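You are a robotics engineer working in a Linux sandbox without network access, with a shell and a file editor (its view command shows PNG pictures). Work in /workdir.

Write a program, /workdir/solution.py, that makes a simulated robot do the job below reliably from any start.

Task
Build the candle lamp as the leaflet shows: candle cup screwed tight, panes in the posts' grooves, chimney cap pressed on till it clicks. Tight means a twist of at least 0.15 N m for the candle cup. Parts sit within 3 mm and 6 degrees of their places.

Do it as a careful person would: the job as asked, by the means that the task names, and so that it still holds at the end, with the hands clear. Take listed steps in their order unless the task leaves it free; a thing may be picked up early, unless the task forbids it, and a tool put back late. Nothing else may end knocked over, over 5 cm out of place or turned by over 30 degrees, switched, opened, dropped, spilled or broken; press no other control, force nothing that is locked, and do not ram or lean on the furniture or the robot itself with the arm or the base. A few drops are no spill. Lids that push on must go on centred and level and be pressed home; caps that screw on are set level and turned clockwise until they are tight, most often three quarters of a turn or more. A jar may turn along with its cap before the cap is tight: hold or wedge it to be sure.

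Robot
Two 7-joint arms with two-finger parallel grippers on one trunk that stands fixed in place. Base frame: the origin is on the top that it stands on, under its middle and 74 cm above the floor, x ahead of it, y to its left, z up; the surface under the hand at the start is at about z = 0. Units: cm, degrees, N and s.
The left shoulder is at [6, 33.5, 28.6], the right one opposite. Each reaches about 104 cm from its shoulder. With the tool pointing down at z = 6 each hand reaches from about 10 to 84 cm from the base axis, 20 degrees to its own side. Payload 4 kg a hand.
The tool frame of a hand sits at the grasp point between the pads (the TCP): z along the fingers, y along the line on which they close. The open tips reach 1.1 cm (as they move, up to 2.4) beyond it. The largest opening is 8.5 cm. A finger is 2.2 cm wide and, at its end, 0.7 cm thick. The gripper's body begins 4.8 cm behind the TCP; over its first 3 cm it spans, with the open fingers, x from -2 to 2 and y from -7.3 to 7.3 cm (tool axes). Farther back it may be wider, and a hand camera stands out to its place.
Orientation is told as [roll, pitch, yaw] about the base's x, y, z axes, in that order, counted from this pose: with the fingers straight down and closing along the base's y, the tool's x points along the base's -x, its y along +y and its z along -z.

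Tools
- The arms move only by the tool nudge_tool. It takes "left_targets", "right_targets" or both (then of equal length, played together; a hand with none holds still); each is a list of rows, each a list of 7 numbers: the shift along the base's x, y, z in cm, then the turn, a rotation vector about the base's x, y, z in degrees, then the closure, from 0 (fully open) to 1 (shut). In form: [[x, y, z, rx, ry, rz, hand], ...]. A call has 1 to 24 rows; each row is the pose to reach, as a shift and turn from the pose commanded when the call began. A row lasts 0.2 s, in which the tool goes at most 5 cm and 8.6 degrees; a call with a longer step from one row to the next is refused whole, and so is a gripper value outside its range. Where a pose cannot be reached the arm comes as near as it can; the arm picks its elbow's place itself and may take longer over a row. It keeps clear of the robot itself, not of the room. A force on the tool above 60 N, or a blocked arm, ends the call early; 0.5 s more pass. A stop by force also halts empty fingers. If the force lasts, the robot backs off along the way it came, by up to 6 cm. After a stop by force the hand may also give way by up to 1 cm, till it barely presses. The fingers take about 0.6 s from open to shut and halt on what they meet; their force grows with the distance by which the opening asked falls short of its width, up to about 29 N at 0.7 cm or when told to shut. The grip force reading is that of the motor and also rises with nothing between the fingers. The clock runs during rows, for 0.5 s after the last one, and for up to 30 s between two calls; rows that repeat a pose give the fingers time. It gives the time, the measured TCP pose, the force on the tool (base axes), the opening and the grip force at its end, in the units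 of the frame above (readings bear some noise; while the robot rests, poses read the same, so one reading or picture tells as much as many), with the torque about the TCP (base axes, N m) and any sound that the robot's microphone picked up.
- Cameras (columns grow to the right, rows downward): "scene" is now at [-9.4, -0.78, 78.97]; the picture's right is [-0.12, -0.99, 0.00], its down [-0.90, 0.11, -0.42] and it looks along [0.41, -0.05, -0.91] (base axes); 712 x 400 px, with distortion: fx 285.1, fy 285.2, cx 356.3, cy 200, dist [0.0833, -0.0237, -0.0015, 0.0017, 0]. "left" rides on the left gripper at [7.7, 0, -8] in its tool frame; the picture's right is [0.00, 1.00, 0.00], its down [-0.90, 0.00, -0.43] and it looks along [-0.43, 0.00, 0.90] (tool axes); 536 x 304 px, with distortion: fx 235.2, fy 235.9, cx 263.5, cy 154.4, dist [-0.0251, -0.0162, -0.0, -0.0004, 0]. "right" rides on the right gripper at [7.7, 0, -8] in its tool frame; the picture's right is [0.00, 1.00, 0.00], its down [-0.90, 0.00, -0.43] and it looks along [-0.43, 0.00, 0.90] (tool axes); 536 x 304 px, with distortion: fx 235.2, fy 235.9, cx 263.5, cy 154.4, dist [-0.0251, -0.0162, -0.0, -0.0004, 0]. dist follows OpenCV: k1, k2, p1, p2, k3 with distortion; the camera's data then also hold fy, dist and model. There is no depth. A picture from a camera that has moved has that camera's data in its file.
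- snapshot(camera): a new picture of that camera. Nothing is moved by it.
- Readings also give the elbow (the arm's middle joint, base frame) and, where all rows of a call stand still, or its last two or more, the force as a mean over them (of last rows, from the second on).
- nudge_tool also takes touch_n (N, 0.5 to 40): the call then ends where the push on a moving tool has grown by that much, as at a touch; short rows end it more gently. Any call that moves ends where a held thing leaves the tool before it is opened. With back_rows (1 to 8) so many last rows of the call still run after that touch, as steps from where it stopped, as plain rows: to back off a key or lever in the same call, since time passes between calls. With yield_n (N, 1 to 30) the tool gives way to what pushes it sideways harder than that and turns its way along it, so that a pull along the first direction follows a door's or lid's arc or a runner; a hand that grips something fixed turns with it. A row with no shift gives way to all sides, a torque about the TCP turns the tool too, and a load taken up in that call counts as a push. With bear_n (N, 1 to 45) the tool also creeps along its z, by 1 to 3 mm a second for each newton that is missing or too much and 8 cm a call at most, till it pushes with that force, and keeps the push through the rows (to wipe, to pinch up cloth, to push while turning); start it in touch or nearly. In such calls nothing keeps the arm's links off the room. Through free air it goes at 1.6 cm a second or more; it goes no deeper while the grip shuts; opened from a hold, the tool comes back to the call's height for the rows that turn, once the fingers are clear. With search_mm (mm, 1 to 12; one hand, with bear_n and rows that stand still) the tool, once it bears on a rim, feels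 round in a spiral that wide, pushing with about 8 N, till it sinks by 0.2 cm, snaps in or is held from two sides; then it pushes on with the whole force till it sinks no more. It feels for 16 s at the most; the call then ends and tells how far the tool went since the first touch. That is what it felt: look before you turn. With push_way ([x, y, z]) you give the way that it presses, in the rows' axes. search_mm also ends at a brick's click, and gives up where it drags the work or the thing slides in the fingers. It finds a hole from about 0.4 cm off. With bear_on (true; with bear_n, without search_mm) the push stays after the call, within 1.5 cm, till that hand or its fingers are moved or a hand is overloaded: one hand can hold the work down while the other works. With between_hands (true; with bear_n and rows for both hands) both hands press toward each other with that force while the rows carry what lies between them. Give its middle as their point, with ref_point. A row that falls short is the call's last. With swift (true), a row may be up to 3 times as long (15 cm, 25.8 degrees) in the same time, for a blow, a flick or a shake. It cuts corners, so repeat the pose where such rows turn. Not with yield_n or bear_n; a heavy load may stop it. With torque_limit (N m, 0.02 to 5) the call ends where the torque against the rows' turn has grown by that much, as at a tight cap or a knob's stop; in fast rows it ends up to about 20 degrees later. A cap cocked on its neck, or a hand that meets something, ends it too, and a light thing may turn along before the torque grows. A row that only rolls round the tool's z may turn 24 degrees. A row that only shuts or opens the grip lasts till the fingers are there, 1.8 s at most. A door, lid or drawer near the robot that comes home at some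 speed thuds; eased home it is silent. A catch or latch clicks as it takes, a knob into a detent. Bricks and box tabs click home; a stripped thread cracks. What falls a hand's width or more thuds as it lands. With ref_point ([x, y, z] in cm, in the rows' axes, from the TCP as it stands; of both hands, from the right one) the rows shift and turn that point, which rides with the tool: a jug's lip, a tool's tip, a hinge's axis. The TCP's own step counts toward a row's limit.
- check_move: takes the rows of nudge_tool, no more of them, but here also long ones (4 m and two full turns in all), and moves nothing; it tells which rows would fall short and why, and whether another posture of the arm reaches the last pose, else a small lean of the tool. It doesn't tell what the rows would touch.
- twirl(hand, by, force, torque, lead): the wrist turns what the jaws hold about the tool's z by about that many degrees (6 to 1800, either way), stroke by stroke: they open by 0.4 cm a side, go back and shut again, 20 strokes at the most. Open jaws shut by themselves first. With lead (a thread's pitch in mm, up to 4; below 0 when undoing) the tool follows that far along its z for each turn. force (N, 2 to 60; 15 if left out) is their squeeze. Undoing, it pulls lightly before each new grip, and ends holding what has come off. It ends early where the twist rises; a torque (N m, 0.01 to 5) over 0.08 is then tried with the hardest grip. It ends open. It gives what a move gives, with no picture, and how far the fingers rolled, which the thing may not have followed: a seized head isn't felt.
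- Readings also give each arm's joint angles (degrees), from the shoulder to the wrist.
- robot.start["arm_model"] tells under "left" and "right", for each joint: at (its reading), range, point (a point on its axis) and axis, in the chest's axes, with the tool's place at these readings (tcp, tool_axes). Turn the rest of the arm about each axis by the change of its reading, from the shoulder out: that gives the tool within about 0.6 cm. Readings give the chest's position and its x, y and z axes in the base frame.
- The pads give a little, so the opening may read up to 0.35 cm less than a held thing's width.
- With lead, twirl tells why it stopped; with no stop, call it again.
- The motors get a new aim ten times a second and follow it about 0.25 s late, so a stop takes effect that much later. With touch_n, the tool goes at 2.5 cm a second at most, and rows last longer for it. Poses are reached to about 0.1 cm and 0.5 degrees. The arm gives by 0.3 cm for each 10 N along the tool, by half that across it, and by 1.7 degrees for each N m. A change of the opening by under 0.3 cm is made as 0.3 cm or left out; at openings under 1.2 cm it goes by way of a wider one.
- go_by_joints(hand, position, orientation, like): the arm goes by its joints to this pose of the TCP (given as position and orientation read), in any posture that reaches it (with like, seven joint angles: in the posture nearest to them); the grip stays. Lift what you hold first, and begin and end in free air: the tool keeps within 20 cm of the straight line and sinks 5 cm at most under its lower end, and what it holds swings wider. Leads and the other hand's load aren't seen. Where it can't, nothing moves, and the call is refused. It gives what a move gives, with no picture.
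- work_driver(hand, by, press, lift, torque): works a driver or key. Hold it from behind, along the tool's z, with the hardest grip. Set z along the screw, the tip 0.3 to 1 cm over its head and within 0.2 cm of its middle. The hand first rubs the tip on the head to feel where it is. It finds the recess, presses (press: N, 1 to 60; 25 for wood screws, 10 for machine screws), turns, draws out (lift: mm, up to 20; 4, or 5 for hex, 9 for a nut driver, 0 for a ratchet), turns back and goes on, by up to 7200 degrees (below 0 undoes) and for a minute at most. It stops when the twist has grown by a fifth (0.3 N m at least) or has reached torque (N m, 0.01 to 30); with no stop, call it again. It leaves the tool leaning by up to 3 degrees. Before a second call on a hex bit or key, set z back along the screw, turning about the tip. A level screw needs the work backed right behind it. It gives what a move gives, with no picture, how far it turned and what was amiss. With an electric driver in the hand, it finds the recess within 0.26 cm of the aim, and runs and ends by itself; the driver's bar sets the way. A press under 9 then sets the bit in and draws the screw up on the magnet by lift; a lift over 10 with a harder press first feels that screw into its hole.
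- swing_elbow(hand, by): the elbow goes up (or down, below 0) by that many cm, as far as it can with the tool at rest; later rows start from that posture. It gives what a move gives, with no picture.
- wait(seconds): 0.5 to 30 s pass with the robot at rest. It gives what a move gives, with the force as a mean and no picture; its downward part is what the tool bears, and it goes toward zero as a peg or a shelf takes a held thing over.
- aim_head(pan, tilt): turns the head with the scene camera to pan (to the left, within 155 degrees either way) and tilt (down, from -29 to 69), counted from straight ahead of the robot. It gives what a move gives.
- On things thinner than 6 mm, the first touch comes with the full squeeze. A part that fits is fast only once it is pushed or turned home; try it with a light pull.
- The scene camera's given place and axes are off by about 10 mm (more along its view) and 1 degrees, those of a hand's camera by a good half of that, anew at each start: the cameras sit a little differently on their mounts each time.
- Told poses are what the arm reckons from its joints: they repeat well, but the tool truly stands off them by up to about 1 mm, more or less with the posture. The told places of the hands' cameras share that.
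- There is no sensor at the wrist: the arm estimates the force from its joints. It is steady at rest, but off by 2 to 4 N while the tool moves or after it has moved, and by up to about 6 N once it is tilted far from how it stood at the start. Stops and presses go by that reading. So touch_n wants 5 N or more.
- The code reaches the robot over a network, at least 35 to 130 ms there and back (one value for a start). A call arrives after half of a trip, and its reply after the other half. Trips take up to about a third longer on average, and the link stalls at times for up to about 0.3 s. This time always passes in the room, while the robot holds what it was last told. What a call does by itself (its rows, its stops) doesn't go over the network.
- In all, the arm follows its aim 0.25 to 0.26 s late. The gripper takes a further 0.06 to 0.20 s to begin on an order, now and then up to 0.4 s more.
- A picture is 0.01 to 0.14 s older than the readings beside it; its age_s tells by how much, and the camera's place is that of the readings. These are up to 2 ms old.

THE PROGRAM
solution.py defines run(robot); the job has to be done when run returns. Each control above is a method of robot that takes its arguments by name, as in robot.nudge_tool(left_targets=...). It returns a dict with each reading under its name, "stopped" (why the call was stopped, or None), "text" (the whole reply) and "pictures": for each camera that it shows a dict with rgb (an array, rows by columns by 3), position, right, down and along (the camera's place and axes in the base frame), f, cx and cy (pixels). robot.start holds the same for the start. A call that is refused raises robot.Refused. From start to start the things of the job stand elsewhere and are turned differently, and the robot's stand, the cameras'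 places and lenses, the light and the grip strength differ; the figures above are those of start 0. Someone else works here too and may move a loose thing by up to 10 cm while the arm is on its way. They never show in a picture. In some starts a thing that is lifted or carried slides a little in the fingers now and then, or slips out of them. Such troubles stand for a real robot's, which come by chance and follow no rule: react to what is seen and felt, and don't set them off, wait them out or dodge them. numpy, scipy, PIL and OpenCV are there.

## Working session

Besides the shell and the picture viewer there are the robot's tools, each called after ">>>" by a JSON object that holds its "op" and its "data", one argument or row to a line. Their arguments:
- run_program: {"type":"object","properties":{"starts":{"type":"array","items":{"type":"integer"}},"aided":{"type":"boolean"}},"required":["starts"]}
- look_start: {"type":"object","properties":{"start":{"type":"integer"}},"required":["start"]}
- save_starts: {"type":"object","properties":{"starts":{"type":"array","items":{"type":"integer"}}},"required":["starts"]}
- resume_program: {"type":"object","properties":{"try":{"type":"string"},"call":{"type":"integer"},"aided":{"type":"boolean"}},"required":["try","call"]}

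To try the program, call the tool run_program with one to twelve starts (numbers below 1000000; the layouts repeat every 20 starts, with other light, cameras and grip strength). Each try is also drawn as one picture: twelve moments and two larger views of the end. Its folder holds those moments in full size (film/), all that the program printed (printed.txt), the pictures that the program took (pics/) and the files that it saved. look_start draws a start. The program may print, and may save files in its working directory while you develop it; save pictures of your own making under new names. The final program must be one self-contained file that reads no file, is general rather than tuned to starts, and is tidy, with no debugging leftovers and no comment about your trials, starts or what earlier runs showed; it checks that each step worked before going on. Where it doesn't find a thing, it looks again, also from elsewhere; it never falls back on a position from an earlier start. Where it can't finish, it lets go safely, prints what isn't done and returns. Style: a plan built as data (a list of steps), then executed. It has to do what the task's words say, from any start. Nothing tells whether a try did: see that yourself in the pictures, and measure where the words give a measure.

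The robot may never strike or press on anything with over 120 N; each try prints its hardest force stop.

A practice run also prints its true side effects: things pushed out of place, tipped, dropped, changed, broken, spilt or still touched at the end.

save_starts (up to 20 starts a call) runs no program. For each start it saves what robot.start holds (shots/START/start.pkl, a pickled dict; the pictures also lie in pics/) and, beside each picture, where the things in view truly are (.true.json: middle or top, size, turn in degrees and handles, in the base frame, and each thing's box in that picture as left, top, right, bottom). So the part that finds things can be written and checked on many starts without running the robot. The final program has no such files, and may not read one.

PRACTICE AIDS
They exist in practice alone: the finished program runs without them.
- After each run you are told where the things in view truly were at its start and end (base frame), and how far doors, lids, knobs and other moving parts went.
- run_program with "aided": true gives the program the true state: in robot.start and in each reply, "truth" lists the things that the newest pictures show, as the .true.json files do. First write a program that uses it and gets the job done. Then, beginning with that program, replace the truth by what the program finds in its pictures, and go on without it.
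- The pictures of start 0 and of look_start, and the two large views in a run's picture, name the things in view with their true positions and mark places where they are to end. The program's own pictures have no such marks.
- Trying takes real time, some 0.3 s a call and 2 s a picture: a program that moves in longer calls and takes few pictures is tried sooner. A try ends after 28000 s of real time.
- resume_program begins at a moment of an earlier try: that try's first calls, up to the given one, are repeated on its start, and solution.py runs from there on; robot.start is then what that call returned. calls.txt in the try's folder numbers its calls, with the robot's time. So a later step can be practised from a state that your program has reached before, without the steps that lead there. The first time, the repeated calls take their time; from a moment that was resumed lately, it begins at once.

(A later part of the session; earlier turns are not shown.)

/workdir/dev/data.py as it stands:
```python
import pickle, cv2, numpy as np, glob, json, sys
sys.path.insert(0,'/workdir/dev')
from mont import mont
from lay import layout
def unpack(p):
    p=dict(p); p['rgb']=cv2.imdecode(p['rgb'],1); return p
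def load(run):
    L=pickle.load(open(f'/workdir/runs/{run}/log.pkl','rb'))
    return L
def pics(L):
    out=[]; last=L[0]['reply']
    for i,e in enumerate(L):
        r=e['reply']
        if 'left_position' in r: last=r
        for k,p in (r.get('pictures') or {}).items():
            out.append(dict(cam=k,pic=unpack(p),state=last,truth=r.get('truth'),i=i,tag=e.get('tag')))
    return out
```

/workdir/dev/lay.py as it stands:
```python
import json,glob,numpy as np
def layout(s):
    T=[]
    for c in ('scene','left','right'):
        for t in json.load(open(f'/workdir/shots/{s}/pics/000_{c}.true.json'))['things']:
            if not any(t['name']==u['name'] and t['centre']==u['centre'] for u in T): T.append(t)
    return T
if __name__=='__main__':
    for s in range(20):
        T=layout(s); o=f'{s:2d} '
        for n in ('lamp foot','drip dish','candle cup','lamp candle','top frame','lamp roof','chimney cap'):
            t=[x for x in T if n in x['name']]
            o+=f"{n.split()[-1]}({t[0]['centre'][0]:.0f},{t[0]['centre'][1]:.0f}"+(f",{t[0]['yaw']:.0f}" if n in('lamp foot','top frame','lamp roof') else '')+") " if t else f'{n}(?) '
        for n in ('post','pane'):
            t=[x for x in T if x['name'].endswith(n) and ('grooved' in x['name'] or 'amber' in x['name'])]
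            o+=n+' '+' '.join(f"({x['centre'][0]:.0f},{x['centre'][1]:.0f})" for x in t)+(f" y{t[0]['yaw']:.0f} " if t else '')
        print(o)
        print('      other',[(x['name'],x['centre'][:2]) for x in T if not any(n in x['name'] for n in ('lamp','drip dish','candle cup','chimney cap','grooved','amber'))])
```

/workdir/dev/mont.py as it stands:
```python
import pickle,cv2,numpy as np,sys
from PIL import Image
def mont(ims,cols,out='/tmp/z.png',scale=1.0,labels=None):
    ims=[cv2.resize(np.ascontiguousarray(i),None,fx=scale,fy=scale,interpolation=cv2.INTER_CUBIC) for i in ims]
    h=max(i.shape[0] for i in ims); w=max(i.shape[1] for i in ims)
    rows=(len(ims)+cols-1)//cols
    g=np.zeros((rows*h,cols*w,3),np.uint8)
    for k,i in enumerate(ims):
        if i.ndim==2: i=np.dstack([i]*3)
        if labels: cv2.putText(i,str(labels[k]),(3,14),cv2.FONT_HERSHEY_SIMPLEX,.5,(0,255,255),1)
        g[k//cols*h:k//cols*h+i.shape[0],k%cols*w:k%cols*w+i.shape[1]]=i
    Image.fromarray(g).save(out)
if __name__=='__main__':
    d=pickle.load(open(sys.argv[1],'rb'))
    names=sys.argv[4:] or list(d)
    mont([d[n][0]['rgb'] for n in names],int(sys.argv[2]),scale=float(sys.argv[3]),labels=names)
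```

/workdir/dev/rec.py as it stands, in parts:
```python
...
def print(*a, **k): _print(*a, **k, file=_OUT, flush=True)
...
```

```bash
cd /workdir && for d in runs/005_start1 runs/006_start1 runs/007_start3 runs/008* runs/009_start3; do echo "== $d"; cut -c1-330 $d/printed.txt | head -70; done; cat dev/u3.py | head -50
```

```text
== runs/005_start1
   NEWKEY "left joints allow a turn about the tool's z of" [320.0, -90.0]
   NEWKEY "right joints allow a turn about the tool's z of" [360.0, -40.0]
   NEWKEY 'left_mean force' [1.49, -2.02, -0.08]
   NEWKEY 'right_mean force' [-0.16, 0.64, 1.69]
foot0 [31.39  0.6   6.19] [31.36  0.5   6.22] [49.4, 35.2, -4.4, 110.1, 4.0, 34.8, 123.6]
foot1 [33.01  0.6   5.46] [32.99  0.63  5.4 ] [35.2, 48.8, -7.7, 89.1, -11.9, 62.6, 146.1]
foot2 [29.5  -1.08  6.64] [29.48 -1.12  6.65] [58.9, 32.5, 7.9, 115.0, -8.1, 33.0, 44.6]
foot3 [27.85  0.89  6.64] [27.86  0.83  6.65] [72.3, 34.0, 21.6, 114.1, -20.6, 35.6, -47.0]
   NEWKEY 'right hand out of reach, approached as far as the arm can' "row 18 (row 18: the arm would meet the robot's body; short by 0.2 cm and 3.0 degrees)"
SHORT [20.74 12.5  24.  ] [22.15 10.26 24.09] right_orientation: [0.0, -0.3, 33.5]
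right_contact_force: [-1.2, -0.3, 1.1]
right_wrist_torque: [0.12, -0.39, -0.06]
right_grip_width: 8.51
right_finger_force: 0.0
right_joint angles: [114.0, 43.9, 82.5, 90.4, -43.7, 84.2, -175.6]
right_elbow: [-5.1, -5.51, 58.5]
right hand out of reach, approached as far as the arm can: row 18 (row 18: the arm would meet the robot's body; short by 0.2 cm and 3.0 degrees)
right joints allow a turn about the tool's z of: [0.0, -360.0]
chest position: [-0.0, 0.01, 28.57]
chest axes: [[1.0, 0.0, 0.0], [0.0, 1.0, 0.0], [0.0, 0.0, 1.0]]
head pan, tilt: [-8.6, 61.5]
SHORT [20.74 12.5  17.33] [22.15 10.23 23.98] ight_orientation: [-0.1, -0.3, 33.6]
right_contact_force: [-0.8, -0.5, 1.8]
right_wrist_torque: [0.24, -0.27, -0.01]
right_grip_width: 8.51
right_finger_force: 0.1
right_joint angles: [114.0, 43.9, 82.4, 90.5, -43.7, 84.0, -175.5]
right_elbow: [-5.12, -5.48, 58.41]
right hand out of reach, approached as far as the arm can: row 1 (row 1: the arm would meet the robot's body; short by 1.5 cm and 7.0 degrees)
right joints allow a turn about the tool's z of: [0.0, -360.0]
chest position: [-0.0, 0.01, 28.57]
chest axes: [[1.0, 0.0, 0.0], [0.0, 1.0, 0.0], [0.0, 0.0, 1.0]]
head pan, tilt: [-8.6, 61.5]
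post0 [20.74 12.5  17.33] [22.15 10.23 23.98] [114.0, 43.9, 82.4, 90.5, -43.7, 84.0, -175.5]
SHORT [24.01 14.5  24.  ] [22.15 10.23 23.98] ]
right_orientation: [-0.1, -0.4, 33.6]
right_contact_force: [-0.9, -0.5, 1.8]
right_wrist_torque: [0.22, -0.3, -0.01]
right_grip_width: 8.51
right_finger_force: 0.1
right_joint angles: [114.0, 43.9, 82.4, 90.5, -43.7, 84.0, -175.5]
right_elbow: [-5.1, -5.5, 58.41]
right hand out of reach, approached as far as the arm can: row 1 (row 1: the arm would meet the robot's body; short by 0.8 cm and 7.0 degrees)
right joints allow a turn about the tool's z of: [0.0, -360.0]
chest position: [-0.0, 0.01, 28.57]
chest axes: [[1.0, 0.0, 0.0], [0.0, 1.0, 0.0], [0.0, 0.0, 1.0]]
head pan, tilt: [-8.6, 61.5]
SHORT [24.01 14.5  16.96] [22.15 10.24 23.98] 
right_orientation: [-0.1, -0.4, 33.7]
right_contact_force: [-0.9, -0.6, 1.9]
right_wrist_torque: [0.24, -0.28, -0.02]
right_grip_width: 8.51
right_finger_force: 0.0
right_joint angles: [114.0, 43.9, 82.4, 90.5, -43.7, 84.0, -175.5]
right_elbow: [-5.1, -5.49, 58.5]
right hand out of reach, approached as far as the arm can: row 1 (row 1: the arm would meet the robot's body; short by 1.4 cm and 7.0 degrees)
right joints allow a turn about the tool's z of: [0.0, -360.0]
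chest position: [-0.0, 0.01, 28.57]
chest axes: [[1.0, 0.0, 0.0], [0.0, 1.0, 0.0], [0.0, 0.0, 1.0]]
head pan, tilt: [-8.6, 61.5]
post1 [24.01 14.5  16.96] [22.15 10.24 23.98] [114.0, 43.9, 82.4, 90.5, -43.7, 84.0, -175.5]
SHORT [14.61 12.04 24.  ] [22.15 10.24 23.98] 
right_orientation: [-0.1, -0.4, 33.6]
right_contact_force: [-0.9, -0.5, 1.9]
right_wrist_torque: [0.22, -0.28, -0.01]
right_grip_width: 8.51
right_finger_force: 0.1
right_joint angles: [114.0, 43.9, 82.4, 90.5, -43.7, 84.0, -175.5]
right_elbow: [-5.1, -5.49, 58.5]
right hand out of reach, approached as far as the arm can: row 1 (row 1: the arm would meet the robot's body; short by 1.6 cm and 6.0 degrees)
== runs/006_start1
jump [-90.   7. -68.  95.   7.  82.  21.] [-89.9, 11.5, -70.2, 93.7, 10.7, 82.3, 18.7] [-0.03 -0.04  0.01] 6.7 None
jump [ 31.  26. -20.  83.  -3.  82. 131.] [29.7, 26.2, -20.3, 83.5, -3.0, 81.9, 131.8] [-0.01  0.04  0.  ] 21.4 None
   NEWKEY 'left_mean force' [0.09, -1.47, -2.05]
   NEWKEY 'right_mean force' [0.04, 0.03, 2.64]
   NEWKEY "left joints allow a turn about the tool's z of" [100.0, -360.0]
lfoot0 [32.36  0.6   6.02] [32.36  0.57  6.01] [31.6, 42.9, -17.8, 99.4, 1.3, 50.1, 133.1]
jump [ -9.   9. -58. 111.  -3.  53.  43.] [-6.8, 9.7, -55.4, 110.0, -3.0, 52.8, 44.2] [ 0.03  0.   -0.02] 5.2 None
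lfoot1 [29.5   3.46  6.02] [29.48  3.45  6.06] [20.9, 32.9, -28.3, 129.4, 21.2, 10.6, 25.8]
jump [ 34.  12. -42. 106.  26.  64. -87.] [36.7, 11.7, -38.4, 105.6, 25.0, 63.1, -85.1] [-0.02 -0.04  0.01] 7.2 None
lfoot2 [26.64  0.6   6.02] [26.63  0.66  6.  ] [52.8, 33.6, -21.8, 124.1, 57.1, 32.1, -122.0]
jump [ 34.  26. -20.  82.  -1.  83. -42.] [32.6, 26.5, -20.3, 82.7, -0.6, 83.2, -41.9] [-0.02  0.03 -0.01] 3.0 None
lfoot3 [31.57  0.23  9.98] [31.6   0.24  9.99] [34.0, 38.6, -18.0, 97.5, 2.5, 56.4, -40.6]
jump [  61.   30.  -18.   81.   25.   91. -143.] [61.1, 29.4, -17.6, 81.5, 25.2, 90.4, -142.1] [ 0.02 -0.01 -0.05] 5.9 None
lfoot4 [27.74 -2.45 16.46] [27.69 -2.41 16.51] [62.5, 35.9, -15.4, 91.5, 27.3, 75.1, -148.8]
jump [117.  -8.  54. 118.   7.  67. 115.] [116.1, -11.4, 52.8, 119.9, 10.1, 67.2, 112.2] [ 0.    0.05 -0.02] 14.4 None
post0 [20.74 12.5  17.33] [20.78 12.43 17.4 ] [111.5, 5.7, 63.2, 132.1, -7.2, 45.8, 136.5]
jump [  3.  14. -35. 106.  -8.  83. 144.] [2.8, 15.1, -34.3, 105.3, -6.7, 82.8, 144.3] [ 0.05  0.03 -0.06] 5.8 None
post1 [24.01 14.5  16.96] [23.95 14.46 17.01] [5.4, 24.8, -33.1, 115.3, -2.8, 64.0, 143.4]
jump [132. -13.  27. 129.  31.  72.  63.] [125.9, -14.0, 23.1, 130.1, 30.7, 71.9, 64.2] [ 0.03 -0.03  0.04] 6.3 None
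post2 [16.54 14.   18.49] [16.54 14.06 18.4 ] [122.4, -2.4, 24.9, 142.3, 34.8, 49.0, 57.0]
jump [  8.   9. -54. 109.  15.  79.  23.] [8.8, 10.3, -51.9, 108.6, 15.4, 78.4, 23.9] [ 0.02 -0.01  0.01] 5.7 None
post3 [25.   14.46 18.41] [24.95 14.45 18.42] [15.3, 19.3, -48.6, 118.6, 23.2, 64.0, 12.9]
jump [107. -12.  31. 128.  36.  60. -94.] [99.3, -12.6, 25.9, 129.6, 35.4, 59.2, -91.5] [ 0.03  0.03 -0.01] 6.6 None
post4 [26.99 14.5  16.96] [26.92 14.49 16.95] [93.9, 2.2, 27.8, 142.9, 44.7, 32.5, -103.9]
jump [ 11.  17. -28.  97.   1.  81. -29.] [11.3, 17.6, -26.6, 96.7, 1.2, 80.3, -28.2] [ 0.02  0.01 -0.06] 4.8 None
post5 [32.6  13.19 19.04] [32.53 13.16 19.12] [12.9, 23.1, -25.4, 105.3, 3.4, 66.5, -29.4]
jump [ 89. -11.  32. 122.   7.  68. -60.] [87.1, -13.1, 31.1, 123.4, 7.3, 67.8, -59.4] [-0.03 -0.01  0.01] 4.1 None
post6 [20.56 16.7  17.33] [20.6  16.73 17.27] [84.0, -1.4, 36.0, 136.6, 1.3, 44.6, -48.9]
jump [ 27. -16.  20. 132. -23.  62.  92.] [27.0, -17.2, 21.3, 132.7, -22.0, 62.2, 93.5] [-0.04  0.03  0.03] 8.5 None
post7 [23.1  20.21 16.46] [23.21 20.18 16.47] [-103.2, -13.1, -85.8, 145.1, -46.3, 55.7, 142.5]
jump [ 54.  27. -19.  79.   9.  75. 106.] [53.0, 27.3, -20.8, 79.7, 9.9, 74.7, 105.7] [ 0.04 -0.01 -0.04] 6.4 None
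pane0 [ 25.58 -11.3   15.64] [ 25.55 -11.27  15.66] [54.1, 33.8, -18.5, 91.2, 11.8, 57.2, 103.8]
jump [ 22.  15. -33. 104. -10.  43.  44.] [21.4, 15.8, -33.0, 104.0, -10.1, 42.9, 44.4] [-0.04 -0.03  0.06] 3.9 None
pane1 [31.   -7.79 15.96] [31.06 -7.7  15.96] [24.3, 26.4, -31.1, 114.8, -7.0, 22.4, 45.8]
jump [ 58.  40. -14.  57.  12.  93.  20.] [57.9, 40.0, -13.8, 57.5, 12.2, 92.5, 20.1] [ 0.   -0.   -0.06] 3.3 None
pane2 [ 31.   -13.85  17.77] [ 30.97 -13.81  17.84] [57.3, 43.1, -13.7, 68.7, 13.1, 78.1, 18.2]
jump [ 41.  50. -12.  37.  -2. 102. -50.] [41.3, 49.6, -9.3, 39.0, -3.7, 101.3, -48.3] [0.01 0.06 0.  ] 4.3 None
pane3 [ 43.57 -11.3   17.04] [ 43.58 -11.31  17.07] [39.9, 52.2, -11.1, 52.4, -1.8, 85.8, -47.1]
jump [ 39.  38. -15.  61.   9.  83.  38.] [37.8, 37.7, -16.3, 61.1, 10.0, 82.5, 37.7] [0.03 0.04 0.02] 5.3 None
cup0 [45.1  -7.27  5.29] [45.3  -6.89  5.03] [36.5, 51.6, -14.2, 77.3, 10.9, 54.6, 37.6]
jump [ 22.  27. -20.  85. -11.  55.  57.] [21.0, 27.3, -20.6, 84.4, -10.9, 55.8, 57.0] [0.   0.05 0.  ] 2.2 None
cup1 [45.1  -6.18  4.59] [45.07 -6.2   4.55] [20.2, 46.9, -22.0, 100.3, -9.7, 21.7, 64.7]
jump [ 52.  57. -11.  26.  21. 114.  37.] [51.1, 55.7, -10.5, 27.8, 20.3, 112.7, 37.0] [ 0.02 -0.02  0.07] 4.4 None
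SHORT [45.1  -9.56  6.93] [45.39 -9.83  9.05] , 18.2, 86.4, 32.5]
left_elbow: [31.4, 6.41, 49.01]
right_position: [34.96, -50.03, 35.04]
right_orientation: [-0.1, 0.3, -179.9]
right_contact_force: [-0.7, -0.8, 1.8]
right_mean force: [-0.81, -0.74, 1.8]
right_wrist_torque: [0.14, -0.18, -0.05]
right_grip_width: 8.51
right_finger_force: 0.0
right_joint angles: [-89.7, 11.4, -69.9, 93.7, 10.6, 82.3, 18.9]
right_elbow: [5.1, -40.7, 69.92]
left joints allow a turn about the tool's z of: [160.0, -230.0]
chest position: [-0.01, 0.01, 28.57]
chest axes: [[1.0, 0.0, 0.0004], [0.0, 1.0, -0.0001], [-0.0004, 0.0001, 1.0]]
head pan, tilt: [-8.6, 61.5]
cup2 [45.1  -9.56  6.93] [45.39 -9.83  9.05] [47.2, 61.2, -12.4, 49.4, 18.2, 86.4, 32.5]
SHORT [45.39 -9.83 27.  ] [45.07 -9.56 24.76] orce: 0.1
left_joint angles: [50.7, 54.9, -10.4, 33.6, 19.6, 107.8, 35.5]
left_elbow: [28.21, 6.8, 52.8]
right_position: [34.98, -50.03, 35.01]
right_orientation: [-0.1, 0.3, -179.9]
right_contact_force: [-0.8, -0.9, 1.8]
right_wrist_torque: [0.17, -0.16, -0.05]
right_grip_width: 8.51
right_finger_force: 0.0
right_joint angles: [-89.7, 11.4, -69.9, 93.7, 10.6, 82.3, 18.9]
right_elbow: [5.1, -40.7, 69.92]
== runs/007_start3
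jump [ 37.  -7.  63. 101.   6.  82.  26.] [37.6, -9.3, 64.0, 102.1, 8.5, 82.3, 25.1] [ 0.04 -0.04  0.02] 6.7 None
jump [ 19.  20. -24.  88.   9.  73. 136.] [17.2, 20.7, -25.5, 88.3, 9.1, 73.2, 135.8] [-0.04 -0.04  0.06] 9.1 None
   NEWKEY "right joints allow a turn about the tool's z of" [360.0, -90.0]
   fine 2 [-0.01  0.04  0.05] [-0.2 -0.1  0.2]
at t 13.6 [41.29 -7.76  2.33] [-0.2, -0.1, 0.2] w 6.11 F [-1.2  1.1  0.6] T [-0.19 -0.12  0.05] gf 0.1 stop None {}
   NEWKEY 'left_mean force' [0.46, 1.1, -0.54]
   NEWKEY 'right_mean force' [-1.29, 0.88, 0.61]
grip t 15.3 [41.28 -7.75  2.32] [-0.2, -0.1, 0.2] w 4.35 F [-1.4  0.9  0.6] T [-0.17 -0.13  0.05] gf 22.6 stop None {}
lift t 16.3 [41.3  -7.78  7.38] [-0.2, -0.1, 0.2] w 4.35 F [-1.4  1.3 -0.9] T [-0.22 -0.22  0.05] gf 23.3 stop None {}
      drip dish [41.3, -7.8, 5.5] 45.0 0 [5.0, 5.9] {}
   fine 2 [ 0.07 -0.05  0.06] [ 0.3  0.2 -0.3]
 t 20.8 [29.57 -8.05  6.26] [0.3, 0.2, -0.3] w 4.35 F [-0.8  1.1  0.2] T [-0.21 -0.07  0.08] gf 22.9 stop None {}
   NEWKEY 'stopped in row 11 (right hand)' "the force on the tool changed by as much as was asked; the commanded pose now lies on the row's line, as far along as the tool got"
down t 23.8 [29.51 -8.11  4.35] [0.3, 0.2, -0.3] w 4.35 F [-0.5  0.3  3.4] T [-0.06 -0.01  0.19] gf 22.3 stop stopped in row 11 (right hand): the force on the tool changed by as much as was asked; the commanded pose now lies on the row's line, as far along as the tool got {}
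    >> ["stopped in row 11 (right hand): the force on the tool changed by as much as was asked; the commanded pose now lies on the row's line, as far along as the tool got"]
   NEWKEY 'the right tool went since the first touch' [-0.16, -0.23, -0.09]
   NEWKEY 'stops so far' '1, the hardest at 60 N'
   NEWKEY 'stopped in row 3 (right hand)' 'the force on the tool passed its limit at 60 N (the readings are from after the stop); the commanded pose is now the measured one'
search t 40.6 [29.37 -8.3   4.25] [0.3, -0.2, 0.0] w 4.35 F [-0.1  1.   0.3] T [-0.17  0.    0.05] gf 22.5 stop stopped in row 3 (right hand): the force on the tool passed its limit at 60 N (the readings are from after the stop); the commanded pose is now the measured one {}
    >> ['the right tool went since the first touch: [-0.16, -0.23, -0.09]', 'stops so far: 1, the hardest at 60 N', 'stopped in row 3 (right hand): the force on the tool passed its limit at 60 N (the readings are from after the stop); the commanded pose is now the measured one']
      lamp foot [29.3, -8.2, 1.7] -91.0 0 [0.0, 3.3] {}
      drip dish [29.4, -8.3, 2.5] 45.0 0 [2.0, 2.9] {}
jump [106. -10.  36. 121.   7.  68. 107.] [101.8, -12.1, 32.9, 122.7, 7.2, 67.5, 107.8] [-0.02 -0.05 -0.05] 4.4 None
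cupa [ 16.71 -13.1    5.74] [ 16.71 -13.     5.8 ] [54.8, 22.9, -8.2, 144.9, 13.9, 12.9, 103.7]
jump [ -6.  10. -52. 113. -10.  79. 137.] [-5.8, 11.0, -51.2, 111.8, -9.0, 78.8, 137.0] [-0.04  0.03 -0.02] 3.0 None
cupb [ 18.07 -13.1    4.52] [ 18.12 -13.1    4.54] [12.2, 41.5, -36.4, 129.6, 11.2, 34.0, 125.0]
jump [  7.   7. -82. 116.  17.  81.  24.] [11.6, 9.2, -77.6, 115.2, 18.8, 81.1, 23.7] [ 0.02 -0.07 -0.01] 6.5 None
cupc [ 14.97 -13.74   6.23] [ 14.94 -13.73   6.2 ] [46.5, 39.2, -49.2, 134.8, 50.8, 50.8, -17.5]
jump [104. -12.  30. 121.   6.  70.  83.] [102.6, -13.4, 28.7, 121.8, 6.7, 70.1, 83.0] [0.06 0.   0.02] 5.5 None
   NEWKEY 'right hand out of reach, approached as far as the arm can' 'row 2 (row 2: joint 4 at its end (1 is at the shoulder); short by 2.1 cm and 0.0 degrees)'
SHORT [ 14.6  -13.1    3.68] [ 14.66 -12.86   5.73] ight_contact_force: [-0.7, 0.7, 2.4]
right_wrist_torque: [-0.15, -0.15, 0.08]
right_grip_width: 4.29
right_finger_force: 0.1
right_joint angles: [16.7, 60.2, -85.9, 145.1, 74.8, 63.6, 3.2]
right_elbow: [41.0, -23.7, 50.09]
right hand out of reach, approached as far as the arm can: row 2 (row 2: joint 4 at its end (1 is at the shoulder); short by 2.1 cm and 0.0 degrees)
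right joints allow a turn about the tool's z of: [210.0, -180.0]
chest position: [-0.0, 0.0, 28.6]
chest axes: [[1.0, 0.0, 0.0], [0.0, 1.0, 0.0], [0.0, 0.0, 1.0]]
head pan, tilt: [-8.8, 65.3]
stops so far: 1, the hardest at 60 N
SHORT [ 14.6  -13.1    3.68] [ 14.77 -12.75   4.77] ight_contact_force: [-1.1, 0.4, 1.9]
right_wrist_torque: [-0.15, -0.22, 0.15]
right_grip_width: 4.29
right_finger_force: 0.1
right_joint angles: [17.8, 64.0, -86.0, 144.9, 76.7, 66.9, 1.4]
right_elbow: [42.11, -22.6, 47.6]
right hand out of reach, approached as far as the arm can: row 1 (row 1: joint 4 at its end (1 is at the shoulder); short by 1.2 cm and 1.0 degrees)
right joints allow a turn about the tool's z of: [200.0, -180.0]
chest position: [-0.0, 0.0, 28.6]
chest axes: [[1.0, 0.0, 0.0], [0.0, 1.0, 0.0], [0.0, 0.0, 1.0]]
head pan, tilt: [-8.8, 65.3]
stops so far: 1, the hardest at 60 N
SHORT [ 14.6  -13.1    3.68] [ 14.75 -12.76   4.5 ] ht_contact_force: [-1.6, 0.3, 1.2]
right_wrist_torque: [-0.17, -0.32, 0.18]
right_grip_width: 4.29
right_finger_force: 0.1
right_joint angles: [18.0, 65.0, -85.9, 145.1, 77.5, 67.6, 0.3]
right_elbow: [42.41, -22.29, 46.91]
right hand out of reach, approached as far as the arm can: row 1 (row 1: joint 4 at its end (1 is at the shoulder); short by 0.9 cm and 1.0 degrees)
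right joints allow a turn about the tool's z of: [200.0, -180.0]
chest position: [-0.0, 0.0, 28.6]
chest axes: [[1.0, 0.0, 0.0], [0.0, 1.0, 0.0], [0.0, 0.0, 1.0]]
head pan, tilt: [-8.8, 65.3]
stops so far: 1, the hardest at 60 N
   fine 2 [0.15 0.34 0.82] [-0.6   0.11 -0.1 ]
at t 86.1 [ 14.75 -12.76   4.5 ] [-0.6, -0.1, -20.1] w 4.29 F [-1.6  0.3  1.2] T [-0.17 -0.32  0.18] gf 0.1 stop None {}
grip t 87.3 [ 14.75 -12.77   4.5 ] [-0.6, -0.1, -20.1] w 2.62 F [-1.6  0.4  1.4] T [-0.14 -0.32  0.17] gf 22.4 stop None {}
    >> ['stops so far: 1, the hardest at 60 N']
== runs/008_start3
 t 101.4 [29.13 -8.18  6.76] [-0.2, -0.1, -0.2] w 2.59 F [-1.3  1.5  2.1] T [-0.27 -0.14  0.15] gf 22.5 stop stopped in row 3 (right hand): it sank and bears again, or is held from two sides; the commanded pose is now the measured one {}
      lamp foot [29.1, -8.2, 1.7] -91.0 0 [0.0, 3.3] {}
      drip dish [29.2, -8.2, 2.5] 45.0 0 [2.0, 2.9] {}
      candle cup [29.1, -8.2, 4.0] 105.0 0 [2.5, 5.5] {}
grip t 105.2 [29.16 -8.21  6.79] [0.1, 0.0, 40.2] w 2.69 F [-1.4  1.2  0.6] T [-0.18 -0.23  0.08] gf 22.4 stop None {}
turn t 109.8 [29.18 -8.2   6.53] [0.1, 0.0, -40.0] w 2.59 F [-2.9  0.2 10.8] T [-0.23 -0.35  0.12] gf 23.4 stop None {}
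    >> ['stops so far: 1, the hardest at 60 N']
      lamp foot [29.2, -8.2, 1.7] -91.0 0 [0.0, 3.3] {}
      drip dish [29.2, -8.2, 2.5] 45.0 0 [2.0, 2.9] {}
      candle cup [29.2, -8.2, 4.0] 34.0 0 [2.5, 5.5] {}
wait t 110.9 [29.18 -8.2   6.53] [0.1, 0.0, -40.0] w 2.59 F [-2.8  0.3 10.6] T [-0.24 -0.35  0.11] gf 22.4 stop None {}
grip t 116.3 [29.13 -8.22  6.25] [0.0, -0.1, 40.2] w 2.69 F [-0.5 -0.2  1.7] T [-0.13 -0.25  0.14] gf 22.9 stop None {}
turn t 120.1 [29.13 -8.16  6.22] [0.1, 0.0, -40.0] w 2.69 F [-1.4  0.6  7.7] T [-0.05 -0.11  0.06] gf 22.8 stop None {}
    >> ['stops so far: 1, the hardest at 60 N']
      lamp foot [29.1, -8.2, 1.7] -91.0 0 [0.0, 3.3] {}
      drip dish [29.2, -8.2, 2.5] 45.0 0 [2.0, 2.9] {}
      candle cup [29.1, -8.2, 4.0] -47.0 0 [2.5, 5.5] {}
wait t 121.2 [29.13 -8.16  6.22] [0.1, 0.0, -40.0] w 2.69 F [-1.6  0.4  7.5] T [-0.04 -0.11  0.05] gf 22.6 stop None {}
grip t 127.0 [29.07 -8.19  5.82] [0.1, 0.0, 40.0] w 2.69 F [-1.6  1.5  0.2] T [-0.16 -0.17  0.13] gf 22.7 stop None {}
turn t 130.8 [29.18 -7.84  5.8 ] [0.5, -0.1, -39.7] w 2.69 F [-0.9  7.2  8.9] T [-0.07 -0.09  0.07] gf 22.2 stop None {}
    >> ['stops so far: 1, the hardest at 60 N']
      lamp foot [29.6, -8.2, 1.7] -91.0 0 [0.0, 3.3] {}
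      drip dish [29.6, -8.2, 2.5] 45.0 0 [2.0, 2.9] {}
      candle cup [29.6, -8.2, 3.9] -126.0 0 [2.4, 5.4] {}
wait t 131.9 [29.18 -7.86  5.8 ] [0.5, -0.1, -39.8] w 2.69 F [-1.   6.7  8.8] T [-0.08 -0.1   0.05] gf 22.7 stop None {}
grip t 136.9 [29.13 -8.18  5.42] [-0.3, 0.1, 39.7] w 2.59 F [-0.8 -1.2  2.4] T [-0.01 -0.31  0.2 ] gf 23.4 stop None {}
turn t 140.7 [29.15 -7.83  5.38] [-0.1, 0.2, -40.0] w 2.59 F [-1.7  6.2  8.5] T [-0.16 -0.1   0.11] gf 23.0 stop None {}
    >> ['stops so far: 1, the hardest at 60 N']
      lamp foot [29.4, -8.0, 1.7] -91.0 0 [0.0, 3.3] {}
      drip dish [29.4, -8.0, 2.5] 45.0 0 [2.0, 2.9] {}
      candle cup [29.4, -8.0, 3.9] 154.0 0 [2.4, 5.4] {}
wait t 141.8 [29.16 -7.85  5.38] [-0.1, 0.2, -40.0] w 2.59 F [-1.8  5.9  8.6] T [-0.16 -0.11  0.12] gf 22.6 stop None {}
grip t 147.4 [29.23 -8.14  5.28] [-0.1, -0.2, 40.0] w 2.62 F [0.6 0.4 8.6] T [-0.1  -0.19  0.02] gf 23.0 stop None {}
turn t 152.0 [29.21 -7.94  5.29] [0.0, 0.3, -39.9] w 2.62 F [-0.6  5.6 10. ] T [-0.12 -0.25  0.02] gf 23.1 stop None {}
    >> ['stops so far: 1, the hardest at 60 N']
      lamp foot [29.3, -8.1, 1.7] -91.0 0 [0.0, 3.3] {}
      drip dish [29.4, -8.0, 2.5] 47.0 0 [2.0, 2.9] {}
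      candle cup [29.3, -8.1, 3.9] 74.0 0 [2.4, 5.4] {}
wait t 153.1 [29.21 -7.94  5.29] [0.0, 0.3, -40.0] w 2.62 F [-0.9  5.2 10.1] T [-0.13 -0.27  0.03] gf 23.1 stop None {}
grip t 159.1 [29.15 -8.08  5.28] [0.0, -0.5, 39.7] w 2.62 F [-1.1  1.3 12.7] T [-0.34 -0.13  0.14] gf 22.6 stop None {}
turn t 162.8 [29.16 -7.92  5.28] [-0.1, -0.1, -39.8] w 2.62 F [1.  3.9 6.6] T [ 0.08 -0.17  0.07] gf 22.8 stop None {}
    >> ['stops so far: 1, the hardest at 60 N']
      lamp foot [29.3, -8.0, 1.7] -91.0 0 [0.0, 3.3] {}
      drip dish [29.4, -8.1, 2.5] 99.0 0 [2.0, 2.9] {}
      candle cup [29.3, -8.0, 3.9] -4.0 0 [2.4, 5.4] {}
wait t 163.9 [29.16 -7.93  5.28] [-0.1, -0.1, -39.8] w 2.62 F [0.9 3.7 6.7] T [ 0.07 -0.15  0.06] gf 23.0 stop None {}
grip t 169.2 [29.15 -8.1   5.3 ] [0.0, -0.5, 39.3] w 2.59 F [ 0.1  1.4 10.5] T [-0.1   0.01  0.04] gf 22.8 stop None {}
turn t 174.2 [29.2  -7.98  5.28] [0.0, 0.0, -40.5] w 2.59 F [-0.7  2.9  8. ] T [-0.03 -0.12 -0.03] gf 23.3 stop None {}
    >> ['stops so far: 1, the hardest at 60 N']
      lamp foot [29.3, -8.1, 1.7] -91.0 0 [0.0, 3.3] {}
      drip dish [29.2, -8.0, 2.5] 96.0 0 [2.0, 2.9] {}
      candle cup [29.3, -8.1, 3.8] -84.0 0 [2.3, 5.3] {}
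wait t 175.3 [29.2  -7.98  5.28] [0.0, -0.1, -40.5] w 2.59 F [-0.9  2.8  7.8] T [-0.03 -0.14 -0.01] gf 22.6 stop None {}
grip t 181.0 [29.17 -8.12  5.26] [-0.1, -0.3, 40.0] w 2.69 F [-1.5  2.   8.4] T [-0.29 -0.07  0.12] gf 22.4 stop None {}
turn t 184.8 [29.19 -7.99  5.29] [0.1, -0.3, -40.1] w 2.69 F [-1.1  3.1 10.4] T [-0.11 -0.27  0.12] gf 23.3 stop None {}
    >> ['stops so far: 1, the hardest at 60 N']
      lamp foot [29.3, -8.1, 1.7] -91.0 0 [0.0, 3.3] {}
      drip dish [29.2, -8.1, 2.5] 146.0 0 [2.0, 2.9] {}
      candle cup [29.3, -8.1, 3.8] -164.0 0 [2.3, 5.3] {}
wait t 185.9 [29.19 -8.    5.29] [0.1, -0.3, -40.1] w 2.69 F [-1.3  2.9 10.2] T [-0.09 -0.26  0.1 ] gf 22.5 stop None {}
== runs/009_start3
 t 187.3 [29.18 -8.02  5.27] [0.1, -0.3, -40.1] w 3.68 F [-0.7  1.3  0.8] T [-0.17 -0.11  0.14] gf 0.1 stop None {}
      lamp foot [29.3, -8.1, 1.7] -91.0 0 [0.0, 3.3] {}
      drip dish [29.2, -8.2, 2.5] 146.0 0 [2.0, 2.9] {}
      candle cup [29.3, -8.1, 3.8] -164.0 0 [2.3, 5.3] {}
grip t 191.1 [29.22 -8.24  5.56] [0.0, 0.0, 44.8] w 2.69 F [-0.8  2.6  2.6] T [-0.23 -0.02  0.12] gf 22.6 stop None {}
turn t 194.1 [29.28 -8.1   5.28] [0.1, 0.0, -44.9] w 2.62 F [-1.9  3.  17.1] T [-0.42 -0.17  0.16] gf 22.5 stop None {}
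    >> ['stops so far: 1, the hardest at 60 N']
      lamp foot [29.3, -8.2, 1.6] -91.0 0 [0.0, 3.3] {}
      candle cup [29.3, -8.2, 3.8] 111.0 0 [2.3, 5.3] {}
grip t 199.4 [29.31 -8.07  5.93] [0.0, -0.2, 44.6] w 2.69 F [-1.   0.2  1.9] T [-0.1  -0.28  0.18] gf 22.5 stop None {}
turn t 202.4 [29.34 -8.13  5.88] [0.0, -0.1, -45.0] w 2.69 F [-0.9 -3.  14.4] T [-0.1   0.15  0.12] gf 22.7 stop None {}
    >> ['stops so far: 1, the hardest at 60 N']
      lamp foot [29.3, -8.1, 1.7] -91.0 0 [0.0, 3.3] {}
      candle cup [29.3, -8.1, 3.8] 22.0 0 [2.3, 5.3] {}
grip t 207.6 [29.28 -8.12  5.98] [0.3, 0.2, 45.4] w 2.69 F [-2.1  1.1  1.1] T [-0.11 -0.18  0.19] gf 22.5 stop None {}
turn t 210.6 [29.26 -8.07  5.85] [0.3, 0.3, -44.7] w 2.69 F [-2.5 -0.9 16.8] T [-0.07 -0.24  0.28] gf 22.8 stop None {}
    >> ['stops so far: 1, the hardest at 60 N']
      lamp foot [29.3, -8.1, 1.6] -91.0 0 [0.0, 3.3] {}
      candle cup [29.3, -8.1, 3.7] -67.0 0 [2.2, 5.2] {}
grip t 216.1 [29.28 -8.12  5.95] [0.3, -0.3, 44.8] w 2.69 F [-1.   1.4  0.8] T [ 0.03 -0.1   0.13] gf 22.5 stop None {}
turn t 219.1 [29.3  -8.09  5.86] [0.2, -0.3, -44.8] w 2.62 F [-1.5  0.7 13.8] T [-0.05  0.01  0.17] gf 23.0 stop None {}
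    >> ['stops so far: 1, the hardest at 60 N']
      lamp foot [29.3, -8.1, 1.7] -91.0 0 [0.0, 3.3] {}
      candle cup [29.3, -8.1, 3.7] -155.0 0 [2.2, 5.2] {}
grip t 224.2 [29.31 -8.08  6.  ] [-0.1, 0.2, 45.0] w 2.62 F [-2.1 -0.1  0.3] T [ 0.05 -0.44  0.15] gf 22.6 stop None {}
turn t 227.2 [29.34 -8.09  5.76] [-0.2, 0.1, -44.9] w 2.59 F [-2.2 -1.5 16. ] T [-0.12 -0.07  0.31] gf 22.3 stop None {}
    >> ['stops so far: 1, the hardest at 60 N']
      lamp foot [29.3, -8.1, 1.6] -91.0 0 [0.0, 3.3] {}
      candle cup [29.3, -8.1, 3.7] 120.0 0 [2.2, 5.2] {}
grip t 232.0 [29.26 -8.05  6.01] [0.0, -0.4, 45.1] w 2.59 F [1.3 0.3 0.7] T [-0.06  0.13  0.06] gf 23.2 stop None {}
   NEWKEY 'stopped in row 4 (right hand)' 'the torque grew by the amount asked; the commanded pose is now the measured one'
turn t 233.9 [29.25 -8.02  5.96] [-0.2, -0.3, 23.2] w 2.62 F [-1.2  2.2  1.9] T [-0.32 -0.18  0.06] gf 22.9 stop stopped in row 4 (right hand): the torque grew by the amount asked; the commanded pose is now the measured one {}
    >> ['stops so far: 1, the hardest at 60 N', 'stopped in row 4 (right hand): the torque grew by the amount asked; the commanded pose is now the measured one']
      lamp foot [29.2, -8.0, 1.7] -89.0 0 [0.0, 3.3] {}
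      candle cup [29.2, -8.0, 3.7] 100.0 0 [2.2, 5.2] {}
grip t 237.8 [29.37 -8.16  5.97] [0.1, 0.0, 44.8] w 2.69 F [1.2 0.1 2.1] T [-0.31  0.02  0.09] gf 22.7 stop None {}
   NEWKEY 'stopped in row 10 (right hand)' 'the torque grew by the amount asked; the commanded pose is now the measured one'
turn t 240.7 [29.44 -8.25  5.29] [0.0, -0.8, -15.0] w 2.59 F [-1.8  0.6  2.3] T [-0.04 -0.1   0.24] gf 22.5 stop stopped in row 10 (right hand): the torque grew by the amount asked; the commanded pose is now the measured one {}
    >> ['stops so far: 1, the hardest at 60 N', 'stopped in row 10 (right hand): the torque grew by the amount asked; the commanded pose is now the measured one']
      lamp foot [29.2, -8.2, 1.7] -84.0 0 [0.0, 3.3] {}
      candle cup [29.2, -8.2, 3.7] 90.0 0 [2.2, 5.2] {}
grip t 245.2 [29.34 -8.11  6.  ] [0.2, -0.2, 44.9] w 2.59 F [-0.8  1.   2.9] T [-0.02 -0.1   0.09] gf 22.8 stop None {}
turn t 250.2 [29.44 -8.4   5.26] [0.1, -0.4, -44.2] w 2.59 F [-0.7 -4.7 16. ] T [-0.55 -0.28  0.49] gf 23.3 stop None {}
    >> ['stops so far: 1, the hardest at 60 N']
      lamp foot [29.0, -8.0, 1.6] -88.0 0 [0.0, 3.3] {}
      candle cup [29.0, -8.0, 3.7] 61.0 0 [2.2, 5.2] {}
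grip t 255.4 [29.32 -8.09  5.98] [0.2, -0.1, 45.2] w 2.59 F [-0.3  0.8  1.7] T [0.09 0.   0.26] gf 22.6 stop None {}
turn t 258.9 [29.47 -8.25  5.26] [0.2, -0.8, -44.4] w 2.59 F [ 0.2 -3.3 16.6] T [-0.19 -0.11  0.54] gf 22.8 stop None {}
    >> ['stops so far: 1, the hardest at 60 N']
      lamp foot [29.1, -7.9, 1.6] -95.0 0 [0.0, 3.3] {}
      candle cup [29.1, -7.9, 3.7] 33.0 0 [2.2, 5.2] {}
def experiment(bench, steps):
    robot=bench.robot; cup = bench.all_of('cup')[0]
    arm, stroke = choose_stroke(bench, cup); side=arm.side
    print('lean', tilt_of(cup.at@stroke[0]@DOWN), len(stroke))
    arm.opening = 3.8
    approach(bench, arm, cup, stroke[0])
    T0=cup.at@stroke[0]; c=cup.at[:3,3]; span=8*(len(stroke)-1)
    def at(a,dz=0): return pose(*c)@pose(z=dz,yaw=-a)@pose(*-c)@T0
    def show(n):
        arm.look(); d={t['name']:t for t in robot.truth}
        print(n,len(robot.log)-2,'tq',robot.last[side+'_wrist_torque'][2],'F',arm.force,'dz',(arm.at-T0)[2,3].round(2),'w',arm.width,robot.last[side+'_finger_force'],*[(k[-4:],d[k]['centre'],d[k]['yaw']) for k in('lamp foot','candle cup') if k in d], 'rel', wrap(d['lamp foot']['yaw']-d['candle cup']['yaw']))
    def turn(a,b,dz=0,step=8,**o): return arm.play([at(x,dz) for x in np.linspace(a,b,int(np.ceil(abs(b-a)/step))+1)[1:]],**o)
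    def twirl(**k):
        r=robot.twirl(hand=side,**k); arm.read(r); arm.aim=arm.at.copy(); arm.opening=3.8
        print('TWIRL',k,[l for l in r['text'].split('\n') if not l.startswith(('left_','right_','chest','head'))])
    show('start'); print([t for t in robot.truth if t['name']=='candle cup'])
    for k in range(9):
        arm.grip(0); turn(0,112,-.3); show(f'free{k}'); arm.grip(3.8); turn(112,0); arm.raise_elbow()
    arm.grip(0); arm.play([at(0,-.3)])
    for a in range(0,100,5): turn(a,a+5,-.3-a*.003,step=2.5); show(f'bear {1008+a+5}')
    arm.grip(3.8); turn(100,0); arm.raise_elbow()
    for k in range(3):
        arm.grip(0); arm.play([at(0,-.2)]); show('pressed')
        twirl(by=60,force=60,torque=.3,lead=(1,4,4)[k]); show('twirled'); arm.grip(3.8); arm.move(at(0))
    arm.grip(0)
    for dz in np.arange(.1,.85,.1): arm.play([at(0,-dz)]); print('axial',round(dz,1),(arm.at-T0)[2,3].round(2),arm.force)
    arm.grip(3.8)
    arm.move(arm.aim@BACK)
PLAN[2:]=[Step('experiment',experiment,'cup')]
```

```bash
cd /workdir && grep -l "rel " runs/0[0-2]*/printed.txt; for f in $(grep -l " rel " runs/0[0-2]*/printed.txt); do echo "== $f"; sed -e 's/np.float64//g' -e "s/('foot', \[[^]]*\],/foot/" -e "s/(' cup', \[[^]]*\],/cup/" $f | grep -v "^free\|NEWKEY" | cut -c1-200 | head -48; done | head -190
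```

```text
(no output)
```

```bash
cd /workdir && for d in runs/01[0-5]*; do echo "== $d $(wc -l < $d/printed.txt)"; head -4 $d/printed.txt | cut -c1-160; done; ls -la dev/u*.py dev/t[0-9]*.py | awk '{print $6,$7,$8,$9}' | tr '\n' ';'; echo; cat dev/lib.py | head -30; python3 - <<'E'
import pickle,glob
for f in sorted(glob.glob('/workdir/runs/*/log.pkl')):
    pass
L=pickle.load(open('/workdir/runs/036_start48/log.pkl','rb'))
e=[e for e in L if e.get('tag','').startswith('candle cup screwed') and e['kind']=='nudge_tool'][-5]
print(e.keys()); print({k:v for k,v in e['reply'].items() if k not in('pictures','truth','text')}); print([t for t in e['reply']['truth'] if 'cup' in t['name']])
E
```

```text
== runs/010_start1 53
   NEWKEY "right joints allow a turn about the tool's z of" [340.0, -80.0]
   NEWKEY 'left_mean force' [0.13, 0.1, -0.57]
   NEWKEY 'right_mean force' [-0.1, -0.13, 1.41]
[0 0 0] [0 0 0] | e [0.02 0.01 0.  ] r [-0.09  0.05  0.1 ] tip [ 0.01 -0.01  0.  ] F [ 0.  -0.1  1.5] [48.5, 12.4, -2.0, 101.5, 0.4, 66.2, 99.5] 2.3
== runs/011_start1 77
jump [32. -7. 58. 92.  6. 91. 26.] [33.9, -9.6, 59.1, 93.7, 8.1, 91.1, 24.9] [ 0.   -0.02  0.  ] 9.4 None
[29.5  0.6] [{'name': 'grooved post', 'centre': [18.2, 12.5, 8.2], 'size': [1.8, 1.8, 13.7], 'yaw': 92.0, 'tilt': 0, 'foot_top_z': [1.3, 15.0]}, {'name': 'groov
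   NEWKEY 'left_mean force' [1.42, -1.12, -0.21]
   NEWKEY 'right_mean force' [0.02, 0.06, 0.01]
== runs/012_start1 96
   NEWKEY 'left_mean force' [1.18, -1.11, -0.34]
   NEWKEY 'right_mean force' [-1.35, -2.54, 0.71]
      grooved post [33.6, -3.5, 10.5] 90.0 1 [3.6, 17.4]
      lamp foot [29.5, 0.6, 1.7] -90.0 0 [0.0, 3.3]
== runs/013_start1 33
   NEWKEY 'left_mean force' [0.68, -1.04, -0.27]
   NEWKEY 'right_mean force' [-1.24, -0.91, 1.07]
      lamp top frame [9.3, -12.1, 0.6] 80.0 0 [0.0, 1.2]
   NEWKEY 'right hand out of reach, approached as far as the arm can' 'row 1 (row 1: joint 4 at its end (1 is at the shoulder); short by 0.9 cm and 0.0 degrees)
== runs/014_start1 74
   NEWKEY 'left_mean force' [0.68, -1.04, -0.27]
   NEWKEY 'right_mean force' [-1.24, -0.91, 1.07]
      lamp top frame [9.3, -12.1, 0.6] 80.0 0 [0.0, 1.2]
at t 283.6 [10.02 -8.14  2.48] [-0.1, -0.3, 169.9] w 4.8 F [-0.6 -0.8  2.9] T [ 0.26  0.03 -0.07] gf 0.0 stop None {}
== runs/015_start1 11
   NEWKEY "right joints allow a turn about the tool's z of" [360.0, -40.0]
   NEWKEY "left joints allow a turn about the tool's z of" [360.0, -40.0]
solution.py:159: UserWarning: Gimbal lock detected. Setting third angle to zero since it is not possible to uniquely determine all angles.
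  if jump(s,p,R): s.P=p.copy(); s.Q=R.copy()
Jan 1 11:55 dev/t1.py;Jan 1 12:01 dev/t2.py;Jan 1 12:06 dev/t3.py;Jan 1 12:09 dev/t4.py;Jan 1 12:13 dev/t5.py;Jan 1 12:28 dev/t6.py;Jan 1 12:34 dev/t7.py;Jan 1 16:34 dev/u1.py;Jan 1 18:41 dev/u2.py;Jan 1 19:16 dev/u3.py;Jan 1 19:47 dev/u4.py;
import sys,time; sys.path.insert(0,'/workdir/dev')
from data import *
import glob as _g
for _f in sorted(_g.glob('/workdir/src/*.py')): exec(compile(open(_f).read(),_f,'exec'))
np.set_printoptions(precision=2,suppress=True,linewidth=220)
def tool_of(st,side):
    r,p,y=st[side+'_orientation']; return pose(*st[side+'_position'],y,p,r)@DOWN
def mkviews(L):
    M={k:Part('mount',np.eye(4)) for k in ('left','right','scene')}; V=[]
    for p in pics(L):
        c=p['cam']; v=View(p['pic'],M[c],None if c=='scene' else (tool_of(p['state'],c),p['state'][c+'_grip_width'])); v.cam=c; v.i=p['i']; v.truth=p['truth']; v.tag=p['tag']; V.append(v)
    return V,M
NAMES={'lamp foot':'foot','drip dish':'dish','lamp candle':'candle','grooved post':'post','amber pane':'pane','lamp top frame':'frame','lamp roof':'roof','candle cup':'cup','chimney cap':'cap'}
def truth_of(V):
    T=[]
    for v in V:
        for t in v.truth or []:
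            if t['name'] in NAMES and not any(u['name']==t['name'] and norm(np.array(u['centre'])-t['centre'])<.5 for u in T): T.append(t)
    return T
def true_parts(T):
    return [Part(NAMES[t['name']],pose(t['centre'][0],t['centre'][1],t['foot_top_z'][0],t['yaw'])) for t in T]
def draw(v,parts,things=None,scale=3,pad=12,box=None,gamma=.75):
    things=things or parts
    U=[v.pixels(v.visible_edges(p,things)[:,:3],p.at) for p in parts]; uv=np.vstack(U)
    if box is None:
        if not len(uv): return np.zeros((10,10,3),np.uint8)
        lo=np.maximum(uv.min(0)-pad,0).astype(int); hi=(uv.max(0)+pad).astype(int)
    else: lo,hi=np.array(box[:2]),np.array(box[2:])
    im=cv2.resize(np.ascontiguousarray(v.rgb[lo[1]:hi[1],lo[0]:hi[0]]),None,fx=scale,fy=scale,interpolation=cv2.INTER_CUBIC)
    im=(255*(im/255.)**gamma).astype(np.uint8)
dict_keys(['kind', 'args', 'reply', 'tag', 't'])
{'stopped': None, 't': 341.3, 'left_position': [30.09, -7.68, 5.71], 'left_orientation': [0.1, 0.0, 179.5], 'left_contact_force': [-0.1, 0.9, 2.8], 'left_wrist_torque': [-0.01, 0.02, 0.22], 'left_grip_width': 2.67, 'left_finger_force': 20.8, 'left_joint angles': [74.6, 41.4, 23.7, 100.7, -23.2, 42.7, -38.4], 'left_elbow': [13.99, 6.09, 60.0], 'right_position': [35.5, -38.7, 38.0], 'right_orientation': [-0.1, 0.0, 170.2], 'right_contact_force': [0.0, 0.8, -0.8], 'right_wrist_torque': [-0.05, -0.22, 0.04], 'right_grip_width': 0.0, 'right_finger_force': 16.8, 'right_joint angles': [28.5, -3.6, 37.4, 95.9, 2.0, 86.9, -1.1], 'right_elbow': [4.4, -34.71, 70.6], "left joints allow a turn about the tool's z of": [290.0, -170.0], 'chest position': [-0.0, -0.0, 28.56], 'chest axes': [[1.0, 0.0, 0.0], [0.0, 1.0, 0.0], [0.0, 0.0, 1.0]], 'head pan, tilt': [-12.0, 63.8]}
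[{'name': 'candle cup', 'centre': [30.1, -7.6, 3.7], 'size': [2.7, 2.7, 3.0], 'yaw': -119.0, 'tilt': 0, 'foot_top_z': [2.2, 5.2]}]
```

```bash
cd /workdir && cat > /tmp/pool.py <<'E'
import pickle,glob,numpy as np
rows=[];summ=[]
for f in sorted(glob.glob('runs/0[23]*/log.pkl')):
    if int(f[5:8])<22: continue
    try: L=pickle.load(open(f,'rb'))
    except Exception: continue
    E=[e for e in L if e.get('tag','').startswith('candle cup screwed') and e['kind']=='nudge_tool']
    R=[];base=[];ffs=[]
    for e in E:
        k=e['args']; s='left' if 'left_targets' in k else 'right'; r=e['reply']; t=np.array(k[s+'_targets'])
        T={x['name']:x for x in r.get('truth') or []}
        if 'candle cup' not in T or 'lamp foot' not in T: continue
        rel=T['candle cup']['yaw']-T['lamp foot']['yaw']; tw=r[s+'_wrist_torque'][2]
        if t[-1,6]==1 and t[-1,5]<-3: R.append((rel,tw,len(t),T['lamp foot']['yaw'],r[s+'_contact_force'][2])); ffs.append(r[s+'_finger_force'])
        elif r[s+'_position'][2]<9: base.append(tw)
    if len(R)<8: continue
    R=np.array(R); rel=np.degrees(np.unwrap(np.radians(R[:,0]),period=2*np.pi,discont=np.pi)); rel-=rel[-1]
    tw=R[:,1]-np.mean(base[-12:]); one=R[:,2]==1
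    d=np.r_[0,-np.diff(rel)]
    for a,b,c,o in zip(rel,tw,d,one):
        if o: rows.append((a,b,c))
    last=one&(np.abs(rel)<=2)
    summ.append((f[5:-8],np.mean(ffs),last.sum(),tw[last].mean(),tw[last].max(),tw[one].max(),rel[one][0]))
rows=np.array(rows)
for lo,hi in [(-5,1),(1,3),(3,6),(6,10),(10,15),(15,20),(20,25),(25,30),(30,40),(40,50),(50,70),(70,200)]:
    m=(rows[:,0]>=lo)&(rows[:,0]<hi); t=m&(rows[:,2]>=3)
    print('%3d..%3d deg before the end: n %3d twist %.2f | while thread turns n %3d twist %.2f +- %.2f'%(lo,hi,m.sum(),rows[m,1].mean(),t.sum(),rows[t,1].mean() if t.any() else np.nan, rows[t,1].std()/max(1,t.sum())**.5))
for s in summ: print('%s grip %.0f n %d mean %.2f max %.2f allmax %.2f from %d'%s)
E
python3 /tmp/pool.py 2>/dev/null
```

```text
(no output)
```

```bash
cd /workdir && python3 /tmp/pool.py 2>&1 | tail -8; head -3 dev/data.py; grep -n "pickle" dev/*.py | head -5
```

```text
  ret = ret.dtype.type(ret / rcount)
Traceback (most recent call last):
  File "/tmp/pool.py", line 23, in <module>
    summ.append((f[5:-8],np.mean(ffs),last.sum(),tw[last].mean(),tw[last].max(),tw[one].max(),rel[one][0]))
                                                                 ~~~~~~~~~~~~^^
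ValueError: zero-size array to reduction operation maximum which has no identity
import pickle, cv2, numpy as np, glob, json, sys
sys.path.insert(0,'/workdir/dev')
from mont import mont
dev/base.py:1:import numpy as np, cv2, pickle
dev/base.py:48:        r=a.r.snapshot(camera=a.n); SHOTS[name]=(r['pictures'][a.n],r.get('truth'),a.last[a.n+'_position'],a.last[a.n+'_orientation'],a.w,a.n); pickle.dump(SHOTS,open('shots.pkl','wb')); return r
dev/data.py:1:import pickle, cv2, numpy as np, glob, json, sys
dev/data.py:8:    L=pickle.load(open(f'/workdir/runs/{run}/log.pkl','rb'))
dev/ex1.py:14:    pickle.dump(shots,open('shots.pkl','wb'))
```

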